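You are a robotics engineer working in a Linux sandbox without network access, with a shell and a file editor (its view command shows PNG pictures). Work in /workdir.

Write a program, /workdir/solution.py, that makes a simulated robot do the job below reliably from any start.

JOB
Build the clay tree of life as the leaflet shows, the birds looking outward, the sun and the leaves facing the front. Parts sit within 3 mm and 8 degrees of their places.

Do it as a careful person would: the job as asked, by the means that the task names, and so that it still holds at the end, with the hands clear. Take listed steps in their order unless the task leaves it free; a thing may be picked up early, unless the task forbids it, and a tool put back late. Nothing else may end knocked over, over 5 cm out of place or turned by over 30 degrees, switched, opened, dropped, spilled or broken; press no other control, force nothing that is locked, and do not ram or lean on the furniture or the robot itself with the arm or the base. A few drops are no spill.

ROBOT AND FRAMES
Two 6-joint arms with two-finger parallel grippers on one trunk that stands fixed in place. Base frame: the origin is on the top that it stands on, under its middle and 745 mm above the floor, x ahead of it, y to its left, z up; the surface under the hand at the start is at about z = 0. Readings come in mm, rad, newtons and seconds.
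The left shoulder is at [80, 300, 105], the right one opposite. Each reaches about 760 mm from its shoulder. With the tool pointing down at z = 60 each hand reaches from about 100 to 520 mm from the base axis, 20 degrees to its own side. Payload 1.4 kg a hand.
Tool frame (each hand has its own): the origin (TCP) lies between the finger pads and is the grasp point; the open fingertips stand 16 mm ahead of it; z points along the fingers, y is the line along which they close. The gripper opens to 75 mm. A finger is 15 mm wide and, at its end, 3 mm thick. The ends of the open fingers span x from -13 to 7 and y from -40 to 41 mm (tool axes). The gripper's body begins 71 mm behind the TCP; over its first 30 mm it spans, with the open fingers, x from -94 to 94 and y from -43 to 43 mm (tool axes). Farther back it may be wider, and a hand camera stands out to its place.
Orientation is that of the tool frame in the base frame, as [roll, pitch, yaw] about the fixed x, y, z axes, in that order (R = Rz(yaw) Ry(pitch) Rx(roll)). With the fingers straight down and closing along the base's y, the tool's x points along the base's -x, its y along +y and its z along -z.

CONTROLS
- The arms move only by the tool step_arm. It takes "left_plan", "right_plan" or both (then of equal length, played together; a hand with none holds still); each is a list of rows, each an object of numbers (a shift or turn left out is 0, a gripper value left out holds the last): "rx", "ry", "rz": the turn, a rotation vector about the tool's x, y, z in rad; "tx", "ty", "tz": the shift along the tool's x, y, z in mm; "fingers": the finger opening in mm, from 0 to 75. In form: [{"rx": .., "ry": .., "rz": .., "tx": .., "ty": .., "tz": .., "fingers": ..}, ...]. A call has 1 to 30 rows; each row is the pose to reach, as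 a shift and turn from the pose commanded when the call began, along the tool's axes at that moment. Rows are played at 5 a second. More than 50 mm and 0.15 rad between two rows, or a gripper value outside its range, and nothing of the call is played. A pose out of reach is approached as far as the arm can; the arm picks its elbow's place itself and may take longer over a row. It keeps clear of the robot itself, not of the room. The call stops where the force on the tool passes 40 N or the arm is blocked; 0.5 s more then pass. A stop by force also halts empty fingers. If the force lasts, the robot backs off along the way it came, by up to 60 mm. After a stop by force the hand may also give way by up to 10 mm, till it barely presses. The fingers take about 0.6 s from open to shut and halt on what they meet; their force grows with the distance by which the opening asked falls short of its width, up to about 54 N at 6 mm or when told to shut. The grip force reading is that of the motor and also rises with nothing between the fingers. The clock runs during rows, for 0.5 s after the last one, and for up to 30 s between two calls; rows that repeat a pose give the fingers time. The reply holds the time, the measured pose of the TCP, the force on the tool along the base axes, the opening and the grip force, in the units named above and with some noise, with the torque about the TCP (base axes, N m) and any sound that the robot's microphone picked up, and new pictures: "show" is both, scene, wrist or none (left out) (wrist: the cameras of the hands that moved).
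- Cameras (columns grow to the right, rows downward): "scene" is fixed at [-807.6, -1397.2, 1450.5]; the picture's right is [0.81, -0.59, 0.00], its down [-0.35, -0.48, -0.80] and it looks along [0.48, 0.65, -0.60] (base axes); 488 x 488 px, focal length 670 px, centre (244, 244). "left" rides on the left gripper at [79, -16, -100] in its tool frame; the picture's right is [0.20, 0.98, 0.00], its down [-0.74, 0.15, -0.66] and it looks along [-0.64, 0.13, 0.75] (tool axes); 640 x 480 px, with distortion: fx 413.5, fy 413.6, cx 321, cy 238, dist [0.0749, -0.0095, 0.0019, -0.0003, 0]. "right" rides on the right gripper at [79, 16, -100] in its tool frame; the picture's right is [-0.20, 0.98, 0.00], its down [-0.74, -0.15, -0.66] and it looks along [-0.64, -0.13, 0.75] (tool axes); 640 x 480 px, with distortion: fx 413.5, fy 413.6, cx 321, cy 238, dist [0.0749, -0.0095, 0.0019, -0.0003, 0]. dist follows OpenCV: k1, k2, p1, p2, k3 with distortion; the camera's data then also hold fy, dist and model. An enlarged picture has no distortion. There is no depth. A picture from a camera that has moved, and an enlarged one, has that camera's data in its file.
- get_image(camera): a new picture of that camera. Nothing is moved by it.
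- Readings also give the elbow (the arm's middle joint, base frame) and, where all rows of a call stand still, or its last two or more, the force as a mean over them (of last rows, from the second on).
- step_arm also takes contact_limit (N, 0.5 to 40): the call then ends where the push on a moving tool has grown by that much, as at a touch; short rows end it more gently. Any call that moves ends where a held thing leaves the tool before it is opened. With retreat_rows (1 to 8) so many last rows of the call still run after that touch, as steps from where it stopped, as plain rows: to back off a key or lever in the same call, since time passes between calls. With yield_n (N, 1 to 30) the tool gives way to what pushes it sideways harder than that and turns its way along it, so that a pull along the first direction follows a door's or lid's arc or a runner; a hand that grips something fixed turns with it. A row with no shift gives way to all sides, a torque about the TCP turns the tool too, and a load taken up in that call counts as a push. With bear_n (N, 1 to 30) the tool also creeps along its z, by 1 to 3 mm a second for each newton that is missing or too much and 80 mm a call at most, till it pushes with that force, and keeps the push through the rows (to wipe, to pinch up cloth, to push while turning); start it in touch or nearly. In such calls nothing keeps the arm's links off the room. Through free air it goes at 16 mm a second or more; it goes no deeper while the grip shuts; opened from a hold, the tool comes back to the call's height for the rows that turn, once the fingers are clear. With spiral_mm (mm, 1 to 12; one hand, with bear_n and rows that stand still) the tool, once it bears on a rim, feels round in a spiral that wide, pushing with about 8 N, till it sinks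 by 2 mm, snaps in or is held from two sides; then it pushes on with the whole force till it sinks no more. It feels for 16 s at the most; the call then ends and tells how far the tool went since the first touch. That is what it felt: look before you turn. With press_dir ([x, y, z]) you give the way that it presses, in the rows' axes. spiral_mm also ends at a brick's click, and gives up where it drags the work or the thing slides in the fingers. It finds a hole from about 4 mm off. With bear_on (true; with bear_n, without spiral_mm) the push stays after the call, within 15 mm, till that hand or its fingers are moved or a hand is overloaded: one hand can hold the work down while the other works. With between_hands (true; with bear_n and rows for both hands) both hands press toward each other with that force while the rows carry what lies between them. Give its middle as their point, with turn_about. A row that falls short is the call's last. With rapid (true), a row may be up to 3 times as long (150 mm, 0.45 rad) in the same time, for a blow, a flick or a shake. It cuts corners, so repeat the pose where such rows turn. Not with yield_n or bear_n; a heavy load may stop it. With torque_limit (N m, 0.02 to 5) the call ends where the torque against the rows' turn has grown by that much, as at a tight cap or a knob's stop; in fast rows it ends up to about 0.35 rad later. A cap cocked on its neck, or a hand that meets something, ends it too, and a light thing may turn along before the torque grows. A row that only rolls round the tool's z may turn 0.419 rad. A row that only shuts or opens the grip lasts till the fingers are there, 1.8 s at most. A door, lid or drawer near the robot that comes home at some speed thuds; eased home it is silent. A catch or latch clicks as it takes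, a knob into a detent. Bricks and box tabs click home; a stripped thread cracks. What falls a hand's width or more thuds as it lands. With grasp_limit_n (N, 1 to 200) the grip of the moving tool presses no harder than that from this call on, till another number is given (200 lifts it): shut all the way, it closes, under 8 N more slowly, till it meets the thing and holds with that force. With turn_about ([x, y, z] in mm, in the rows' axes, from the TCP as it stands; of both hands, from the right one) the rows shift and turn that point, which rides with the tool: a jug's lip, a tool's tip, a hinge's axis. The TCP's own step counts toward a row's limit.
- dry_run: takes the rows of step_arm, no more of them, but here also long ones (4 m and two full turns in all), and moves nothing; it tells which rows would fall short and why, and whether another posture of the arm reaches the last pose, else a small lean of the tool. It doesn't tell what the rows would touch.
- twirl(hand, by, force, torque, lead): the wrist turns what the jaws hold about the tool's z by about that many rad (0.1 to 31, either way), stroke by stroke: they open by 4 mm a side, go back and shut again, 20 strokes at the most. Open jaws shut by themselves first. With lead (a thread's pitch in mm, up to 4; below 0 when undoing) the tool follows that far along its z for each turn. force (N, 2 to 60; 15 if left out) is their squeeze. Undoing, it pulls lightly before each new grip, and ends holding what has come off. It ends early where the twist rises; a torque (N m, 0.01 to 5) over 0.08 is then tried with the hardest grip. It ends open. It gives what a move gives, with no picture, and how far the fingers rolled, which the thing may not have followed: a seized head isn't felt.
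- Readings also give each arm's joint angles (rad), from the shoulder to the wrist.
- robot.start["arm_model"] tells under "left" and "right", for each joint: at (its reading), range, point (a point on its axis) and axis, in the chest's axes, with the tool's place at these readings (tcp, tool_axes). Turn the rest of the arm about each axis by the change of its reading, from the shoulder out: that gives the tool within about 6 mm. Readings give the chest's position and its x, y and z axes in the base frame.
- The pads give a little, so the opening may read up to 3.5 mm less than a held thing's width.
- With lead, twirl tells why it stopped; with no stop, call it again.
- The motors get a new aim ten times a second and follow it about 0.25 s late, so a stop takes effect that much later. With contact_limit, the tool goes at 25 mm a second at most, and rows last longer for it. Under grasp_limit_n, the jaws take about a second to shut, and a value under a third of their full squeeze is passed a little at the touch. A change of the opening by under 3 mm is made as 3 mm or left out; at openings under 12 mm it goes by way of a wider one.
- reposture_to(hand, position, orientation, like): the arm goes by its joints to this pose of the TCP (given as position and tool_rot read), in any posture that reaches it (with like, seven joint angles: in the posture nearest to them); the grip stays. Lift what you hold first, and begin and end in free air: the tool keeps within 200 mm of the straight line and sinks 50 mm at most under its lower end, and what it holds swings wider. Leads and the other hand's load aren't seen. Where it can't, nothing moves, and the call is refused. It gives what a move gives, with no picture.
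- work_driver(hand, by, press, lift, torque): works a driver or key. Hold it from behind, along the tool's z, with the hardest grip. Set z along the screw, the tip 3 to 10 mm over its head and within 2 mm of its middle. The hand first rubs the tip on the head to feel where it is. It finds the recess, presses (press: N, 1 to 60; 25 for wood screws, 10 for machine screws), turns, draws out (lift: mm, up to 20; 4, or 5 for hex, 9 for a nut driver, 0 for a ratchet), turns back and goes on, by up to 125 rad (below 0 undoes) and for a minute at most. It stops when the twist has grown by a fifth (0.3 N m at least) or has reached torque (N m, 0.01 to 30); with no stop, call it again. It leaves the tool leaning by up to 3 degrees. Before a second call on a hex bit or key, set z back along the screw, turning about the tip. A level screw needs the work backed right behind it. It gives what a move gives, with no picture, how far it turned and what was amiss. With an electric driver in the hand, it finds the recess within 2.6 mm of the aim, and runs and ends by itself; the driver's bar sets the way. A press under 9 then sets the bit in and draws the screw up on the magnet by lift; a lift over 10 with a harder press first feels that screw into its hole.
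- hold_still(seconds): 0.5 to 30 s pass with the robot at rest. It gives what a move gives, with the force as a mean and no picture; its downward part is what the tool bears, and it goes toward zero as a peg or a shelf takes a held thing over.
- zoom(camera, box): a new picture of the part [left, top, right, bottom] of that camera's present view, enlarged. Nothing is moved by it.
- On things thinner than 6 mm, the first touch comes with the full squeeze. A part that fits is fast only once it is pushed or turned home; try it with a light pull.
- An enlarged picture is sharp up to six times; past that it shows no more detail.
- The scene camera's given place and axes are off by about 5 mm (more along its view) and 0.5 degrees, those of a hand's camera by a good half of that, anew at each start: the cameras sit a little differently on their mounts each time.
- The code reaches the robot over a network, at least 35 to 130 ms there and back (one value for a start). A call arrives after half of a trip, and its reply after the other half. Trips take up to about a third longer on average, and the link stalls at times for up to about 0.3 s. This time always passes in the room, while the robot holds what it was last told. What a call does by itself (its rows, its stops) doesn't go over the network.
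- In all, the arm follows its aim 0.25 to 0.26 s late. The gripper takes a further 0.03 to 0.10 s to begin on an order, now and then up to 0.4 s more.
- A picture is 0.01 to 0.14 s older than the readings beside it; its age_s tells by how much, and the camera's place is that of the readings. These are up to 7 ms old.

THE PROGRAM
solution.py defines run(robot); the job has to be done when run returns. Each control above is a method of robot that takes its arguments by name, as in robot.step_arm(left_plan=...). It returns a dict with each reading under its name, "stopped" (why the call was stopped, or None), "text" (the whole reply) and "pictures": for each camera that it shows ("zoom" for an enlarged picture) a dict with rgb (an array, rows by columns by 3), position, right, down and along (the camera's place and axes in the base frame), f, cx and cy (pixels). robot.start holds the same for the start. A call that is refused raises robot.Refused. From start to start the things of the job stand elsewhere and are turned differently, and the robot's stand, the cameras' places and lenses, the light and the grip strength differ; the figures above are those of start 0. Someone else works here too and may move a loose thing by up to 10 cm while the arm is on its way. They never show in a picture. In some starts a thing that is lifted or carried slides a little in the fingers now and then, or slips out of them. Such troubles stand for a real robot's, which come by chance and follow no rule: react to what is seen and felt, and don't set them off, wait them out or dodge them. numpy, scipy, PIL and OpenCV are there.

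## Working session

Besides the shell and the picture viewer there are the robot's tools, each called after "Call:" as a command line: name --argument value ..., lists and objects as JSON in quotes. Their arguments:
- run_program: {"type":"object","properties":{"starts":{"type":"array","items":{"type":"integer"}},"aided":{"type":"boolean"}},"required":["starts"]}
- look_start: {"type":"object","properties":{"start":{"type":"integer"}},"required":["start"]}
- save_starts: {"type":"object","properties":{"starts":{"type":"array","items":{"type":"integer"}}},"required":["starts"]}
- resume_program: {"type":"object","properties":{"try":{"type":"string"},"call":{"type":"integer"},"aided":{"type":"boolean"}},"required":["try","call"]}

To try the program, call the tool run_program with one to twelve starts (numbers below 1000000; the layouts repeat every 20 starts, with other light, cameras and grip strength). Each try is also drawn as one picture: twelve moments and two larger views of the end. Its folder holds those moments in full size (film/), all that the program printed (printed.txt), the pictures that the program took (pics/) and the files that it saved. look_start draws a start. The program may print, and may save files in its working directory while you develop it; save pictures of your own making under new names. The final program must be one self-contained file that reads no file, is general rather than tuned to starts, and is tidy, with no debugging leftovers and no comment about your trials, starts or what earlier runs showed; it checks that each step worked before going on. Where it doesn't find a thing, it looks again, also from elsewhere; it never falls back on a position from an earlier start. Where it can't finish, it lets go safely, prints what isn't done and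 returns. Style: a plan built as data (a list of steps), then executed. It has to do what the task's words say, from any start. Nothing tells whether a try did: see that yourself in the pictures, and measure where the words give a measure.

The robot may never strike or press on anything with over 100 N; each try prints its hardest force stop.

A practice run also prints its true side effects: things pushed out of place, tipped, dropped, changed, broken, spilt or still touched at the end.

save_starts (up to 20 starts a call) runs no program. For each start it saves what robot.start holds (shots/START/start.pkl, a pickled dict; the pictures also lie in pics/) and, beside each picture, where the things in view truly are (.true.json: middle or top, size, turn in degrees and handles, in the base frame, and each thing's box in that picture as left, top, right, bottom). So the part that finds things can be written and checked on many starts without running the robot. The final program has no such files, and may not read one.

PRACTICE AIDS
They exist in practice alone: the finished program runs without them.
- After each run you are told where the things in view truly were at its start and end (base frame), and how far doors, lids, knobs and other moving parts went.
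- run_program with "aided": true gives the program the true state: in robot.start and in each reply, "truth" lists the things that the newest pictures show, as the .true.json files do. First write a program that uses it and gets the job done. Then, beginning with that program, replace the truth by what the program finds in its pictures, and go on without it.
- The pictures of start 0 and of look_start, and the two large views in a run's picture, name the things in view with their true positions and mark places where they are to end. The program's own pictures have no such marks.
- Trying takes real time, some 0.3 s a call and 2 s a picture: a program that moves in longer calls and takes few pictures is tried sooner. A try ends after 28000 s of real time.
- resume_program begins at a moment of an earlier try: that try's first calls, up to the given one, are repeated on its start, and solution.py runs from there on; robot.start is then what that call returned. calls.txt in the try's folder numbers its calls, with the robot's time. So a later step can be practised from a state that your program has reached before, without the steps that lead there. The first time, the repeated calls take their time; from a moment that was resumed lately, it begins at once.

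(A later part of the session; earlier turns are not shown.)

View /workdir/runs/017_start36/film.png

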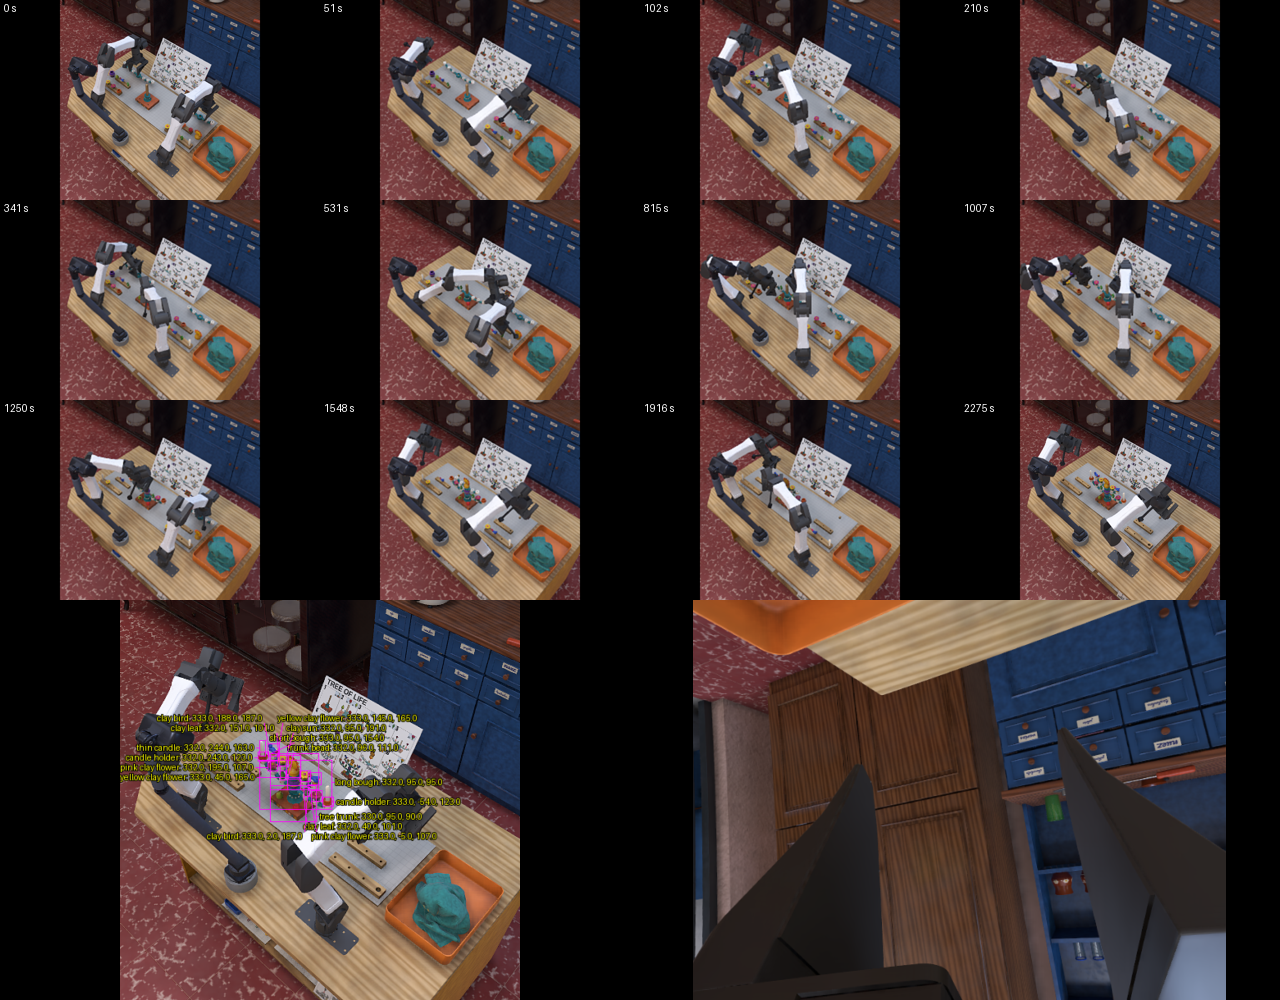

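```bash
cd /workdir; wc -l src/*.py dev/*.py dev/*.sh
```

```text
   125 src/a_geometry.py
   135 src/b_mesh.py
    96 src/c_models.py
   279 src/d_vision.py
    68 src/d_zgrid.py
   351 src/e_arm.py
   202 src/f_room.py
    53 src/g_plan.py
   159 src/h_carry.py
   205 src/i_find.py
    75 src/i_sight.py
   164 src/j_work.py
   157 src/k_job.py
    24 dev/base.py
     5 dev/cal_data.py
     5 dev/ed.py
    25 dev/fake.py
    16 dev/fits.py
    60 dev/grid.py
   106 dev/hooks.py
    39 dev/kcal.py
    33 dev/kcal2.py
    49 dev/kin.py
    78 dev/lib0.py
   126 dev/lib1.py
    15 dev/mont.py
    44 dev/poses.py
     7 dev/r0.py
    19 dev/r1.py
    20 dev/r2.py
    28 dev/rect.py
    40 dev/refine.py
    26 dev/replay.py
    16 dev/show.py
    50 dev/sim.py
     7 dev/stub.py
    10 dev/t1.py
    28 dev/t_find.py
    18 dev/t_plan.py
    27 dev/tab.py
    43 dev/vt.py
     8 dev/why.py
    18 dev/x_back.py
    18 dev/x_dry.py
     9 dev/x_go.py
    23 dev/x_survey.py
     5 dev/build.sh
     3 dev/go.sh
     3 dev/lg.sh
  3120 total
```

```bash
cd /workdir; cat src/k_job.py src/j_work.py
```

```text
# --------------------------------------------------------------------------- the whole job

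PATIENCE = 12      # setbacks after which the job is given up; half as many at one step


class Job:
    def __init__(self, robot):
        self.room = Room([Arm(robot, side) for side in ('left', 'right')])
        self.built, self.carry, self.surveyed = {}, None, False

    def seat_of(self, step):
        peg = KINDS[step.kind].peg
        return Seat(self.built[step.onto], Pose(step.at, about(Z, step.yaw)), step.mouth - step.at[2] + peg, peg)

    def remaining(self):
        return [step for step in PLAN if step.name not in self.built]

    def loose(self, kind):
        return [thing for thing in self.room.things if thing.kind == kind and thing not in self.built.values()]

    def in_hand(self, thing):
        return thing.carrier in self.room.arms

    def measure_tree(self, pictures):
        """Measure each part of the tree anew; those that are gone or don't sit right no longer count as built."""
        for step in PLAN:
            thing = self.built.get(step.name)
            if thing:
                seen = fit_in(pictures, thing.kind, thing.pose, 2, self.room.screens(thing, *self.room.arms))
                if seen.score > SEEN:
                    thing.put(seen.pose, thing.carrier)
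                bears = any(self.built.get(later.name) for later in PLAN if later.onto == step.name)
                if not bears and (not thing.seat.holds(thing) or seen.score < SEEN and seen.count > 60):
                    del self.built[step.name]

    def adopt(self):
        """Count as built the next parts, if they are found in their places."""
        for step in self.remaining():
            seat = self.seat_of(step)
            thing = next((t for t in self.loose(step.kind) if not self.in_hand(t) and seat.holds(t)), None)
            if not thing:
                return
            thing.put(thing.pose, seat.support)
            self.built[step.name], thing.seat = thing, seat

    def survey(self, spots=MAT_SPOTS, counts=(12, 5, 5)):
        """Find the trunk, what is on it, and every part that is not."""
        room, survey = self.room, Survey(self.room, spots)
        for count in counts:
            survey.take(count)
            if 'trunk' not in self.built and not survey.match_frames():
                continue
            pictures = survey.pictures()
            volume, trunk = Volume(pictures), self.built.get('trunk')
            place = find_trunk(pictures, volume, trunk)
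            if not place:
                continue
            self.built.setdefault('trunk', Thing('trunk', place)).put(Pose(place.p * [1, 1, 0], about(Z, place.yaw)))
            self.measure_tree(pictures)
            known = list(self.built.values()) + [arm.held for arm in room.arms if arm.held]
            wanted = Counter(step.kind for step in PLAN) - Counter(thing.kind for thing in known)
            room.things = known + find_parts(pictures, volume, wanted, known, room.things)
            if len(room.things) > len(PLAN):
                break
        if not room.things:
            raise Lost('the trunk is not to be seen')
        if not room.racks:
            room.racks, room.floor = racks_under(room.things), 0
            cloud = room.obstacles().data[:-1, :2]
            room.area = np.array([cloud.min(0), cloud.max(0) + [15, 0]])
            room.area[:, 1] = [volume.bare_until(room.area, side) for side in (0, 1)]
        self.adopt()
        self.surveyed = True

    def fetch(self, step, seat):
        """Take a part for a step, by way of a stop if no grip serves both to take it and to seat it."""
        room = self.room
        loose = self.loose(step.kind)
        if not loose:
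            raise Lost(f'no {step.kind} is to be seen')
        seat, self.carry = plan_fetch(room, loose, seat)
        take(room, self.carry)
        return seat

    def redirect(self, seat):
        """Go on with a part that is in the hand already: to its seat if that can still be done, or else to a stop."""
        room, carry = self.room, self.carry
        check_hold(room, carry.arm)
        for target in chain([seat], islice(stops_for(room, carry.thing), 40)):
            onward = plan_onward(room, carry.arm, carry.width, target)
            if onward.cost < np.inf:
                self.carry = onward
                return target
        raise Setback(f'there is no place for the {carry.thing.kind} as it lies in the hand')

    def work_on(self, step):
        seat = self.seat_of(step)
        target = self.redirect(seat) if any(arm.held for arm in self.room.arms) else self.fetch(step, seat)
        Placing(self.room, self.carry, target).run()
        if target is seat:
            self.built[step.name] = self.carry.thing

    def inspect(self):
        """Look the finished tree over. Where a bough has swung, its last part is to be seated again."""
        trunk = self.built['trunk']
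        self.survey(trunk.pose(TREE_SPOTS), (4, 3))
        for name in BOUGHS:
            last = [step for step in PLAN if name in (step.onto, self.onto(step.onto))][-1]
            reach = max(step.at[1] for step in PLAN if step.onto == name)
            if name in self.built and abs(np.radians(self.built[name].place.yaw)) * reach > 2:
                self.built.pop(last.name, None)

    @staticmethod
    def onto(name):
        return next((step.onto for step in PLAN if step.name == name), None)

    def get_clear(self):
        """After a setback: note what is no longer held, and draw both hands out of whatever they are in."""
        room = self.room
        for arm in room.arms:
            arm.set_fingers(None)
            if arm.held and arm.gap < 3:
                room.things.remove(arm.held)
                arm.held, self.surveyed = None, False
            for _ in range(8):
                if room.clearance(arm, arm.posture, room.obstacles(), arm.gap, company=False)[0] > 6:
                    break
                arm.inch(arm.pose.shifted(20 * Z) if arm.held else along_fingers(arm.pose, -20), learn=False)
            arm.forget_nudges()

    def advance(self):
        """Do the next thing that is to be done. True when all is done."""
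        if not self.surveyed:
            self.survey()
        elif self.remaining():
            self.work_on(self.remaining()[0])
        else:
            self.inspect()
            return not self.remaining()

    def run(self):
        for arm in self.room.arms:
            arm.anchor()
        setbacks = Counter()
        while sum(setbacks.values()) < PATIENCE and max(setbacks.values(), default=0) < PATIENCE / 2:
            try:
                if setbacks:
                    self.get_clear()
                while not self.advance():
                    pass
                return
            except Setback as setback:
                print(f'Setback: {setback}.')
                setbacks[len(self.built)] += 1
                self.surveyed &= not isinstance(setback, Lost) and setbacks[len(self.built)] % 2


# --------------------------------------------------------------------------- taking and seating a part

GRIP_FORCE = 20.0     # N
CUBE = combinations(*[(-1, 1)] * 3).T


def close_look(room, arm, thing, doubt, searches, other_guesses=()):
    """Correct a thing's pose by an enlarged picture from one hand. False if it isn't there."""
    picture = arm.look_at(thing.box(searches[-1] + 3))
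    return Sightings(room, {arm: picture}, doubt).find(arm, thing, searches, WHOLE, other_guesses)


def check_hold(room, arm):
    """Measure how a part lies in the hand."""
    if not close_look(room, arm, arm.held, NEAR, (3, 9), slips_of(arm)):
        raise Lost(f'the {arm.held.kind} is not to be seen in the hand')


def take(room, carry):
    """Grip a part and lift it clear."""
    arm, thing = carry.arm, carry.thing
    opening, middle, before = min(carry.width + SLACK, OPEN), carry.grasp.p[2] * Z, thing.pose
    room.travel(arm, carry.start, opening)
    if not close_look(room, arm, thing, FAR, (5, 10), petal_turns(thing.kind, thing.pose)[1:]):
        raise Lost(f'the {thing.kind} is not where it was')
    grip = thing.pose * carry.grasp
    if KINDS[thing.kind].spins == ROUND:
        grip = (before * carry.grasp).shifted(thing.pose(middle) - before(middle))
    arm.settle(along_fingers(grip, -22), 3)
    arm.settle(grip, 1.6)
    arm.set_fingers(0, grasp_limit_n=GRIP_FORCE)
    if not -6 < arm.gap - carry.width < 4:
        arm.release(opening)
        draw_back(arm)
        raise Lost(f'the fingers did not close on the {thing.kind}')
    rise = (thing.seat.rise + HOVER if thing.seat else LIFT) * (thing.pose.up if thing.pose.tilt < 20 else Z)
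    thing.put(thing.pose, arm)
    arm.held, thing.seat = thing, None
    arm.inch(arm.pose.shifted(rise), 2, learn=False)
    check_hold(room, arm)
    arm.forget_nudges()


class Placing:
    """Brings the part in a hand onto a seat, while the other hand's camera watches from the side."""

    def __init__(self, room, carry, seat):
        self.room, self.carry, self.seat = room, carry, seat
        self.arm, self.watcher, self.thing = carry.arm, room.other(carry.arm), carry.thing
        self.tree = [thing for thing in with_carriers(seat.support)[::-1] if thing.kind in ('trunk', *BOUGHS)]
        self.bough = self.tree[1] if len(self.tree) > 1 else None

    @property
    def mouth(self):
        return self.seat.support.pose(self.seat.mouth)

    @property
    def error(self):
        return self.seat.error_of(self.thing)

    def aim(self, height):
        """The tool's pose that has the part at a height over the seat."""
        return self.seat.pose(height) * self.seat.spin_for(self.thing) * self.thing.place.inverse()

    def arrive(self):
        """Post the watcher across the line of sight of the carrying hand's camera, then bring the part."""
        room, arm, arrival = self.room, self.arm, self.carry.arrival
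        own = unit((self.mouth - arm.tool_at(arrival)(arm.calibration.mount.p)) * [1, 1, 0])

        def cost(sight):
            slope = np.degrees(np.arcsin(-unit(sight)[:, 2]))
            return 4 * np.abs(unit(sight * [1, 1, 0]) @ own) ** 2 + np.abs(slope - 25) / 15 + length(sight) / 200

        seated = arm.tool_at(arrival).shifted(-(self.seat.rise + HOVER) * Z)
        stations = [arrival] + [arm.solve(tool, arrival)[0] for tool in (seated, along_fingers(seated, -BACK_OFF))]
        for _ in range(3):
            if not room.view(self.watcher, self.mouth, (220, 280, 350, 430), cost, stations):
                room.park(self.watcher)
                continue
            post = self.watcher.posture
            if np.abs(arm.posture - arrival).max() > .1:
                self.view_tree([self.watcher], FAR, (5, 11))
                room.travel(arm, arrival)
            if np.abs(self.watcher.posture - post).max() < .1:
                return
        raise Setback('the other hand finds no place to watch from')

    def view_tree(self, eyes, doubt, searches):
        """Measure the trunk, and the bough under the seat, in whole pictures from some hands."""
        if self.tree:
            seen = Sightings(self.room, {eye: eye.look() for eye in eyes}, doubt)
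            if not any([seen.find(eye, thing, searches) for thing in self.tree for eye in eyes]):
                raise Lost('the trunk is not where it was')

    def sight(self, doubt, searches):
        """Measure the part against its seat, in an enlarged picture from each hand."""
        arm, thing, support = self.arm, self.thing, self.seat.support
        focus = self.seat.mouth, 6 if support in self.room.racks else 45
        framed = np.r_[self.mouth + 24 * CUBE, thing.pose(15 * Z) + 24 * CUBE]
        seen = Sightings(self.room, {eye: eye.look_at(framed) for eye in (arm, self.watcher)}, doubt)
        part = seen.find(arm, thing, (0, *searches), WHOLE, slips_of(arm) if arm.held else ())
        if not any([seen.find(eye, support, searches, focus) for eye in seen.pictures]):
            raise Lost(f'the {support.kind} is not where it was')
        if not (seen.find(self.watcher, thing, searches) or part):
            raise Lost(f'the {thing.kind} is not to be seen at its seat')

    def line_up(self):
        """Hold the part just over the mouth."""
        for within in (.9, 1.0, 1.2, 1.4):
            self.arm.settle(self.aim(self.seat.rise + 3), (.9, .9, 2))
            self.sight(NEAR, (0, 4))
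            if length(self.error.p[:2]) < within and self.error.tilt < 1.5:
                return

    def enter(self):
        self.view_tree([self.watcher, self.arm], FAR, (5, 11))
        for _ in range(4):
            self.sight(FAR, (5, 11))
            self.line_up()
            self.arm.inch(self.aim(self.seat.rise - 7), .9, learn=False)
            self.sight(NEAR, (0, 4))
            if self.error.p[2] < self.seat.rise - 4 and length(self.error.p[:2]) < 2:
                return
            self.arm.inch(self.aim(self.seat.rise + HOVER), learn=False)
        raise Setback(f'the {self.thing.kind} does not go onto its seat')

    def square_bough(self):
        """A bough has play on the post: draw it square to the trunk by the part that is now in its hole."""
        for _ in range(4):
            self.view_tree([self.watcher, self.arm], NEAR, (0, 4))
            tool = self.arm.pose
            square = tool.turned(about(Z, -self.bough.place.yaw), self.bough.pose.p)
            if length(square.p - tool.p) < 1:
                return
            self.arm.inch(square, 1.2, learn=False)

    def let_go(self):
        arm, thing, seat = self.arm, self.thing, self.seat
        arm.release(min(self.carry.width + SLACK, OPEN))
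        thing.seat = seat
        thing.put(seat.pose() * seat.spin_for(thing), seat.support)
        draw_back(arm)

    def run(self):
        arm, thing, seat = self.arm, self.thing, self.seat
        if seat.rise:
            self.arrive()
            self.enter()
        else:
            self.room.travel(arm, self.carry.arrival)
            check_hold(self.room, arm)
            arm.settle(self.aim(6), 2)
        arm.inch(self.aim(DROP), 2, learn=False)
        if self.bough:
            self.square_bough()
        self.let_go()
        if seat.rise:
            self.sight(NEAR, (0, 4))
        for hand in self.room.arms:
            hand.forget_nudges()
        if not seat.holds(thing):
            raise Setback(f'the {thing.kind} does not sit right')
```

```bash
cd /workdir; cat src/a_geometry.py src/c_models.py src/g_plan.py src/h_carry.py
```

```text
from collections import Counter, namedtuple
from copy import copy
from functools import cached_property, lru_cache
from itertools import chain, islice, product

import cv2
import numpy as np
from scipy.optimize import least_squares
from scipy.spatial import cKDTree
from scipy.spatial.distance import cdist
from scipy.spatial.transform import Rotation

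# --------------------------------------------------------------------------- geometry

X, Y, Z = np.eye(3)


def length(v):
    return np.linalg.norm(v, axis=-1)


def unit(v):
    v = np.asarray(v, float)
    return v / np.maximum(length(v)[..., None], 1e-12)


def turn(vector):
    """Rotation matrix of a rotation vector, or of each of many."""
    return Rotation.from_rotvec(np.array(vector, float)).as_matrix()


def turn_vector(matrix):
    return Rotation.from_matrix(np.array(matrix)).as_rotvec()


def about(axis, degrees):
    return turn(np.multiply.outer(np.radians(degrees), axis))


def turn_onto(a, b):
    """The shortest rotation that takes direction a to direction b."""
    axis = np.cross(a, b)
    return turn(unit(axis) * np.arctan2(length(axis), np.dot(a, b)))


def angle_between(a, b):
    return np.degrees(np.arccos(np.clip((unit(a) * unit(b)).sum(-1), -1, 1)))


def wrap(value, period):
    return (value + period / 2) % period - period / 2


def rotated(matrix, vector):
    return (matrix @ np.asarray(vector, float)[..., None])[..., 0]


def in_radians(spread):
    """Three lengths and three angles, the angles in radians."""
    return np.r_[spread[:3], np.radians(spread[3:])]


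def combinations(*values):
    """One array for each list of values, which together run through all their combinations."""
    return np.array(list(product(*values)), float).T


class Pose:
    """A rigid transform, or many of them: position p (mm) and rotation matrix R."""

    def __init__(self, p=(0, 0, 0), R=np.eye(3)):
        self.p, self.R = np.array(p, float), np.array(R, float)

    @classmethod
    def from_axes(cls, p, axes):
        return cls(p, Rotation.from_matrix(np.transpose(axes)).as_matrix())

    def __mul__(self, other):
        return Pose(self.p + rotated(self.R, other.p), self.R @ other.R)

    def __call__(self, points):
        points = np.asarray(points, float)
        return points @ self.R.swapaxes(-1, -2) + (self.p[:, None] if self.p.ndim == points.ndim == 2 else self.p)

    def __getitem__(self, index):
        return Pose(self.p[index], np.broadcast_to(self.R, self.p.shape + (3,))[index])

    def inverse(self):
        back = self.R.swapaxes(-1, -2)
        return Pose(-rotated(back, self.p), back)

    def shifted(self, by):
        return Pose(self.p + by, self.R)

    def turned(self, matrix, pivot):
        return Pose(pivot + rotated(matrix, self.p - pivot), matrix @ self.R)

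    def nudged(self, step, pivot):
        """Turned about a point by the rotation vector step[3:], and shifted by step[:3]."""
        return self.turned(turn(step[3:]), pivot).shifted(step[:3])

    def step_from(self, other, point):
        """The nudge, about a point of the other pose's frame, that leads from that pose to this one."""
        return np.r_[self(point) - other(point), turn_vector(self.R @ other.R.T)]

    def towards(self, other, shares):
        return Pose(self.p + np.multiply.outer(shares, other.p - self.p),
                    turn(np.multiply.outer(shares, turn_vector(other.R @ self.R.T))) @ self.R)

    def angle_to(self, other):
        return np.degrees(length(turn_vector(other.R @ self.R.swapaxes(-1, -2))))

    @property
    def up(self):
        return self.R[..., 2]

    @property
    def yaw(self):
        return np.degrees(np.arctan2(self.R[1, 0] - self.R[0, 1], self.R[0, 0] + self.R[1, 1]))

    @property
    def tilt(self):
        return angle_between(self.up, Z)


RACK_TOP = 16


def hole(radius, at):
    return lathe('dark', 16, [(0, 0), (radius, 0), (radius, .05), (0, .05)], at)


def rack(radius):
    """The piece of a rack that belongs to one of its holes."""
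    return Shape(block('wood', [(0, 0, 0, 0), (15, 30, 0, 0), (15, 30, 0, RACK_TOP), (0, 0, 0, RACK_TOP)]),
                 hole(radius, RACK_TOP * Z))


def peg():
    return lathe('wood', 12, [(0, -14), (2.0, -14), (3.0, -12.5), (3.0, 0), (0, 0)])


def flower(petals, heart):
    return Shape(
        peg(), lathe('green', 16, [(0, 0), (6.5, 0), (6.5, 8.2), (8.7, 12), (0, 12)]),
        lathe(petals, 48, [(0, 12), (9.4, 12, .7), (15.1, 17, 1.3), (16.2, 25, 1.5), (12.2, 27, 1.1), (5, 24.5, .4),
                           (0, 24.5)], petals=8),
        lathe(heart, 8, [(0, 24), (5.1, 24), (5.1, 26.6), (2, 29.6), (0, 29.6)]))


def socket(y, z):
    body = lathe(['white'] * 6 + ['dark'] * 2, 20, [(0, -20.8), (8.2, -20.8), (12.5, -15.8), (12.5, -2), (11, 0),
                                                    (4.3, 0), (3.3, -1), (3.3, -15), (0, -15)], (0, y, z))
    return merge([body, knob('pink', (11.8, y, z - 10), 2.8), knob('pink', (-11.8, y, z - 10), 2.8)])


def bough(sockets, limbs, dots):
    half = [socket(y, z) for y, z in sockets] + [branch('teal', 7.3, path) for path in limbs]
    half += [knob('yellow', (x, y, z), 2.3) for y, z in dots for x in (-6.8, 6.8)]
    return Shape(hub('teal', 24, [(16, 0), (19, 4), (19, 18), (16, 22)], 7.45), around(2, merge(half)))


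def make_shapes():
    return {
        'peg rack': rack(3.5),
        'candle rack': rack(8),
        'trunk': Shape(
            block('clay', [(0, 0, 0, 0), (52.4, 65, 0, 0), (52.4, 65, 0, 22), (0, 0, 0, 22)], (-2.5, 0, 0)),
            hole(3.4, (-34, 40, 22)), hole(3.4, (-34, -40, 22)),
            *[slab(colour, [(6.3, 4.3), (0, 17.2), (-6.3, 4.3)], .1, .01, (-54.9, 13.85 * (4 - k), 0))
              for k, colour in enumerate(['white', 'teal', 'yellow'] * 3)],
            lathe('teal', 24, [(0, 22), (28, 22), (18, 37), (16, 46), (21, 60), (0, 60)]),
            around(10, knob('white', (0, 18.2, 43.2), 2.85)),
            block('wood', [(7, 7, 1.2, 60), (7, 7, 1.2, 161), (5.8, 5.8, 1.2, 162), (0, 0, 0, 162)])),
        'long bough': bough([(55, 22), (100, 32), (148, 52)],
                            [[(17, 11), (45, 10)], [(65, 10), (77.7, 10), (88.5, 20.2)],
                             [(110, 20), (123.8, 20.4), (136, 40)]], [(30, 12), (77.7, 11), (124, 21)]),
        'short bough': bough([(50, 28), (94, 46)],
                             [[(17, 11), (27.6, 10.5), (38.5, 16)], [(60, 16), (72, 16.3), (82.3, 34)]],
                             [(27.7, 12), (72, 17)]),
        'bead': Shape(lathe(['purple'] * 3 + ['gold'] + ['purple'] * 5, 24, [
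            (10.5, 0), (16, 0), (14.7, 5.5), (21, 18), (21, 22), (14.7, 34.5), (16, 40), (10.5, 40), (10.5, 20),
            (10.5, 0)])),
        'sun': Shape(
            lathe('gold', 20, [(0, 0), (15.5, 0), (19, 4), (19, 17.3), (15.5, 21.7), (7.3, 28.3), (0, 28.3)]),
            lathe('gold', 24, [(0, -7.5), (10, -6.6), (20.1, -4), (20.1, 4), (10, 6.6), (0, 7.5)], (0, 0, 47.2), X),
            around(12, block('orange', [(2.9, 4.7, 0, 66), (2.9, .1, 0, 76), (0, 0, 0, 76)]), X, (0, 0, 47.2)),
            *[lathe('dark', 12, [(0, -7.3), (2, -7.3), (2, 7.3), (0, 7.3)], (0, y, 51.1), X) for y in (5.4, -5.4)]),
        'holder': Shape(peg(), lathe('orange', 24, [
            (0, 0), (6.5, 0), (9.1, 3.0), (17, 8), (17, 10), (12, 10), (12.5, 22), (9, 22), (7.4, 19.2), (7.4, 9),
            (0, 9)])),
        'candle': Shape(lathe('white', 16, [(0, 0), (6.0, 0), (7, 1.0), (7, 70.5), (3, 76.5), (0, 76.5)]),
                        lathe('white', 6, [(0, 76.5), (.7, 76.5), (.7, 83.5), (0, 83.5)])),
        'pink flower': flower('pink', 'yellow'),
        'yellow flower': flower('yellow', 'pink'),
        'pear': Shape(peg(), lathe('lime', 16, [(0, 0), (6.0, 0), (12.1, 7.0), (12.1, 15.7), (7.1, 23.6), (5.2, 29),
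                                                (2.5, 30), (0, 30)]),
                      lathe('dark', 6, [(0, 30), (1, 30), (1, 34), (0, 34)])),
        'apple': Shape(peg(), lathe('red', 16, [(0, 0), (6.1, 0), (13, 7.0), (13.1, 18.3), (8.1, 24.4), (0, 24.4)]),
                       lathe('dark', 6, [(0, 24.4), (1, 24.4), (1, 27.8), (0, 27.8)])),
        'leaf': Shape(
            peg(), lathe('green', 16, [(0, 0), (7, 0), (6, 6), (0, 6)]),
            slab('green', [(4.3, 5), (11.2, 15.9), (11.8, 18.3), (10.6, 20.5), (.7, 34.8), (-.8, 34.8), (-8.8, 23),
                           (-10.5, 18.2), (-9.8, 13.1), (-4.4, 5)], 3.7, .8),
            slab('white', [(.75, 6.1), (.75, 29.3), (-.75, 29.3), (-.75, 6.1)], 4.2, .01)),
        'bird': Shape(
            peg(), lathe('yellow', 16, [(0, 0), (7, 0), (5.4, 8), (0, 8)]),
            lathe('blue', 16, [(0, -15), (4.6, -15), (8.3, -11), (10, -5), (10, 0), (9.2, 5), (6.5, 11), (3.4, 17),
                               (0, 17)], (0, 0, 16.2), unit([0, 10, -2])),
            lathe('blue', 12, [(0, -6.6), (2.9, -6.6), (7.1, -1.9), (7.1, 1.9), (2.9, 6.6), (0, 6.6)], (0, -12.1, 29.1)),
            lathe('yellow', 8, [(0, 0), (2.6, 0), (.4, 7.3), (0, 7.3)], (0, -19, 29.1), -Y),
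            slab('pink', [(16, 14.6), (27.9, 24.2), (22, 32.9), (11.7, 20.2)], 2.8, .2),
            *[slab('white', [(11.8, 17.2), (-4.3, 18.7), (-5.8, 16.5), (-3.7, 13.1), (-.6, 11.7)], .9, .2, (x, 0, 0))
              for x in (9.9, -9.9)],
            *[knob('dark', (x, -14.2, 31.2), 1.15) for x in (6.5, -6.5)]),
    }


SHAPES = make_shapes()


# --------------------------------------------------------------------------- the job as data

# A grip: the height on the part at which the fingers close, how far toward their tips that lies, the part's width
# there, and the ways that the fingers may point round the part's axis (0 closes along its y) and roll.
Grip = namedtuple('Grip', 'height depth width yaws rolls', defaults=[range(-180, 180, 15), (0,)])
# A kind of part: its main colour, the turns about its axis that leave it as it was, its peg's length, its grips.
Kind = namedtuple('Kind', 'colour spins peg grips')
ROUND, ONE_WAY = range(-180, 180, 15), (0,)
BOUGHS = 'long bough', 'short bough'
TWO_FACED = 'sun', 'leaf', *BOUGHS      # of their two like faces, the one that is nearer the front stays the front
ACROSS_LIMBS = (-120, -105, -90, -75, -60, -50, 50, 60, 75, 90, 105, 120)
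KINDS = {
    'trunk': Kind('clay', ONE_WAY, 0, []),
    'long bough': Kind('teal', ONE_WAY, 0, [Grip(15, 9, 37, ACROSS_LIMBS)]),
    'short bough': Kind('teal', ONE_WAY, 0, [Grip(15, 9, 37, ACROSS_LIMBS)]),
    'bead': Kind('purple', ROUND, 0, [Grip(20, 2, 40)]),
    'sun': Kind('gold', ONE_WAY, 0, [Grip(47, 3, 14, (-90, 90))]),
    'bird': Kind('blue', ONE_WAY, 14, [Grip(17, 7, 21, (-90, 90), (0, -6, 6, -12, 12))]),
    'pink flower': Kind('pink', ROUND, 14, [Grip(21, 3, 33)]),
    'yellow flower': Kind('yellow', ROUND, 14, [Grip(21, 3, 33)]),
    'holder': Kind('orange', ROUND, 14, [Grip(19.5, 10, 24.5)]),
    'pear': Kind('lime', ROUND, 14, [Grip(15, 6, 24)]),
    'apple': Kind('red', ROUND, 14, [Grip(15.5, 5, 25.5)]),
    'leaf': Kind('green', ONE_WAY, 14, [Grip(25, 8, 8, (-90, 90)), Grip(18.5, 6, 22, (0, 180))]),
    'candle': Kind('white', ROUND, 0, [Grip(48, 0, 14)]),
}

# A step of the leaflet: which part goes onto which, where its origin ends in that one's frame (x to the back, y to
# the left), the height of the hole's mouth or the post's top in that frame, and the part's turn (a bird's beak
# points along -y).
Step = namedtuple('Step', 'name kind onto at mouth yaw', defaults=[0])
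PLAN = [
    Step('pear', 'pear', 'trunk', (-34, 40, 20), 22),
    Step('apple', 'apple', 'trunk', (-34, -40, 20), 22),
    Step('long bough', 'long bough', 'trunk', (0, 0, 60), 162),
    Step('left leaf', 'leaf', 'long bough', (0, 55, 22), 22),
    Step('right leaf', 'leaf', 'long bough', (0, -55, 22), 22),
    Step('left pink flower', 'pink flower', 'long bough', (0, 100, 32), 32),
    Step('right pink flower', 'pink flower', 'long bough', (0, -100, 32), 32),
    Step('left holder', 'holder', 'long bough', (0, 148, 50), 52),
    Step('right holder', 'holder', 'long bough', (0, -148, 50), 52),
    Step('bead', 'bead', 'trunk', (0, 0, 82), 162),
    Step('short bough', 'short bough', 'trunk', (0, 0, 122), 162),
    Step('sun', 'sun', 'trunk', (0, 0, 144), 162),
    Step('left yellow flower', 'yellow flower', 'short bough', (0, 50, 28), 28),
    Step('right yellow flower', 'yellow flower', 'short bough', (0, -50, 28), 28),
    Step('left bird', 'bird', 'short bough', (0, 94, 46), 46, 180),
    Step('right bird', 'bird', 'short bough', (0, -94, 46), 46),
    Step('left candle', 'candle', 'left holder', (0, 0, 9), 22),
    Step('right candle', 'candle', 'right holder', (0, 0, 9), 22),
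]


# --------------------------------------------------------------------------- choosing how to carry a part

BACK_OFF = 48.0     # mm along the fingers between a grip and where the hand starts for it
HOVER = 12.0        # mm over a hole or a post at which a part arrives
SLACK = 14.0        # mm by which the fingers open wider than a part
DROP = 1.0          # mm over its seat at which a part is let go
LIFT = 28.0         # mm that free a part from a rack's hole or stub

# How a part is carried: how hard that is, the part, the arm, the tool's pose in the part's frame, the part's width
# there, and the arm's postures before it takes the part and over the seat.
Carry = namedtuple('Carry', 'cost thing arm grasp width start arrival')


class Seat:
    """Where a part is to end: its pose in its support's frame, and how far above that it begins to engage."""

    def __init__(self, support, place, rise, peg):
        self.support, self.place, self.rise = support, place, rise
        self.mouth = place.p + (rise - peg) * Z

    def pose(self, height=0.0):
        return self.support.pose * self.place.shifted(height * Z)

    def spin_for(self, thing):
        """Of the turns about its axis with which a part may stand here, the nearest to the one it has."""
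        return Pose(R=about(Z, (self.pose().inverse() * thing.pose).yaw if KINDS[thing.kind].spins == ROUND else 0))

    def error_of(self, thing):
        """A part's pose, counted from the one that it should have."""
        return (self.pose() * self.spin_for(thing)).inverse() * thing.pose

    def holds(self, thing):
        error = self.error_of(thing)
        return length(error.p[:2]) < 2.2 and -3.5 < error.p[2] < 2 and error.tilt < 6 and abs(error.yaw) < 6


def along_fingers(tool, by):
    return tool.shifted(by * tool.up)


def draw_back(arm, by=BACK_OFF):
    """Move a hand back along its fingers, as nearly so as it reaches."""
    arm.inch(arm.tool_at(arm.solve(along_fingers(arm.pose, -by), arm.posture, .03)[0]), 3.5, learn=False)


@lru_cache(None)
def grasps_of(grip, spins):
    """The tool's poses in a part's frame for a grip, how awkward each is, and which two of them are as good as one."""
    yaw, pitch, roll = combinations(grip.yaws, range(0, 85, 5), grip.rolls)
    turns = hand_turn(yaw, pitch, roll)
    spin = wrap(yaw - yaw[:, None], 360)
    alike = (pitch == pitch[:, None]) & (roll == roll[:, None]) & np.isin(spin, wrap(np.array(spins), 360))
    awkward = np.abs(pitch - 25) / 25 + np.maximum(20 - pitch, 0) / 12 + np.abs(roll) / 10
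    return Pose(grip.height * Z - turns @ [-1, 0, grip.depth], turns), awkward, alike


def efforts(room, arm, pose, grasps, width, rise, cloud):
    """How hard it is to take or leave a part at a pose with each of some grasps (inf: it can't be done).

    Also gives the postures with the hand drawn back along its fingers, and with the part lifted by rise.
    What the part stands on may be nearly touched, the rest of the cloud needs more room.
    """
    tools, under, arm = pose * grasps, length(cloud - pose.p) < 24, arm.emptied()
    surroundings = [cKDTree(np.vstack([points, -1e3 * Z]), balanced_tree=False) for points in (cloud[~under], cloud[under])]
    at, miss = arm.solve(tools)
    lifted, lifted_miss = arm.solve(tools.shifted(rise * Z), at)
    back, back_miss = arm.solve(along_fingers(tools, -BACK_OFF), at)
    margin = np.minimum([at, lifted] - arm.chain.low, arm.chain.high - [at, lifted]).min((0, 2))
    cost = 12 * np.maximum(.2 - margin, 0) + 2 * (np.maximum(at[:, 1] - .8, 0) + np.maximum(.9 - at[:, 2], 0))
    cost += np.where((np.maximum(miss, lifted_miss) < .3) & (back_miss < 12), back_miss / 10, np.inf)
    stations = [(back, share, min(width + SLACK, OPEN)) for share in (0, .3, .65, 1)]
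    stations += [(lifted, share, width) for share in np.linspace(0, 1, int(rise / 15) + 2)]
    for obstacles, least, enough, sink in zip(surroundings, (2.5, .5), (14, 5), (12, 0)):
        free = np.full(len(cost), np.inf)
        for end, share, gap in stations:
            k = np.flatnonzero((cost < np.inf) & (free > least))
            if len(k):
                free[k] = np.minimum(free[k], room.clearance(arm, at[k] + share * (end[k] - at[k]), obstacles, gap,
                                                             company=False, sink=sink))
        cost += np.where(free > least, 2.5 * np.maximum(1 - free / enough, 0), np.inf)
    return cost, back, lifted


def giving_efforts(room, arm, seat, grasps, width, obstacles):
    """How hard it is to seat a part with each of some grasps, in sight of the hand's camera; the postures over it."""
    cost, _, over = efforts(room, arm, seat.pose(DROP), grasps, width, seat.rise + HOVER, obstacles.data)
    cameras = (seat.pose(seat.rise) * grasps)(arm.calibration.mount.p)
    sight = np.linspace(seat.support.pose(seat.mouth), cameras, 24)[6:]
    return cost + 2 * (obstacles.query(sight, distance_upper_bound=4)[0].min(0) < 4), over


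def plan_onward(room, arm, width, seat):
    """The carry to a seat of a part that is in the hand already."""
    thing, spins = arm.held, np.array(KINDS[arm.held.kind].spins)
    grasps = Pose(np.zeros((len(spins), 3)), about(Z, spins)) * thing.place.inverse()
    cost, over = giving_efforts(room, arm, seat, grasps, width, room.obstacles())
    cost += .3 * np.abs(over - arm.posture).max(1)
    return Carry(cost.min(), thing, arm, thing.place.inverse(), width, None, over[cost.argmin()])


def plan_carry(room, thing, start, seat):
    """The arm and grip that can best take a part from a pose to a seat."""
    kind, obstacles, best = KINDS[thing.kind], room.obstacles(thing), Carry(np.inf, thing, *[None] * 5)
    for arm, grip in product(room.arms, kind.grips):
        grasps, awkward, alike = grasps_of(grip, kind.spins)
        lift = thing.seat.rise + HOVER if thing.seat else LIFT
        taking, before, _ = efforts(room, arm, start, grasps, grip.width, lift, obstacles.data)
        if (taking + awkward).min() >= best.cost:
            continue
        giving, over = giving_efforts(room, arm, seat, grasps, grip.width, obstacles)
        cost = np.where(alike, (taking + awkward)[:, None] + giving + .3 * np.abs(before[:, None] - over).max(2), np.inf)
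        cost += length(seat.pose().p - start.p) / 120
        a, b = np.unravel_index(cost.argmin(), cost.shape)
        if cost[a, b] < best.cost:
            best = Carry(cost[a, b], thing, arm, grasps[a], grip.width, before[a], over[b])
    return best


def stops_for(room, thing):
    """Seats on which a part may stand for a while: empty holes of the racks, or else the bare mat."""
    kind, footprints = KINDS[thing.kind], cKDTree(room.obstacles(thing, *room.racks).data[:, :2])
    if kind.peg:
        places = [(rack, RACK_TOP * Z) for rack in room.racks
                  if rack.kind == 'peg rack' and footprints.query(rack.pose.p[:2])[0] > 30]
    else:
        footprints = cKDTree(room.obstacles(thing).data[:, :2])
        spots = combinations(*(np.arange(low + 30, high - 30, 30) for low, high in zip(footprints.mins, footprints.maxes)), [0]).T
        places = [(room.mat, spot) for spot in spots if footprints.query(spot[:2])[0] > 45]
    places.sort(key=lambda place: length(place[0].pose(place[1]) - 280 * X))
    for (support, at), yaw in product(places, (0,) if kind.spins == ROUND else (0, 180)):
        yield Seat(support, Pose(at, about(Z, yaw - support.pose.yaw)), kind.peg, kind.peg)


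def plan_detour(room, thing, seat):
    """A place to set a part down, from which another grip or the other arm can take it on, and the carry there."""
    options = []
    for stop in islice(stops_for(room, thing), 40):
        onward = plan_carry(room, thing, stop.pose(), seat)
        carry = plan_carry(room, thing, thing.pose, stop) if onward.cost < np.inf else onward
        if carry.cost < np.inf:
            options.append((carry.cost + onward.cost, stop, carry))
        if len(options) == 5:
            break
    return min(options, key=lambda option: option[0])[1:] if options else None


def plan_fetch(room, things, seat):
    """The next carry that brings one of some like parts to a seat or nearer to it, and where that carry ends."""
    for thing in sorted(things, key=lambda thing: length(thing.pose.p - seat.pose().p)):
        for _ in range(2 if thing.kind in TWO_FACED else 1):
            carry = plan_carry(room, thing, thing.pose, seat)
            plan = (seat, carry) if carry.cost < np.inf else plan_detour(room, thing, seat)
            if plan:
                return plan
            if thing.kind in TWO_FACED:
                thing.place = thing.place * Pose(R=about(Z, 180))
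    raise Setback(f'no grip brings the {things[0].kind} to its place')
```

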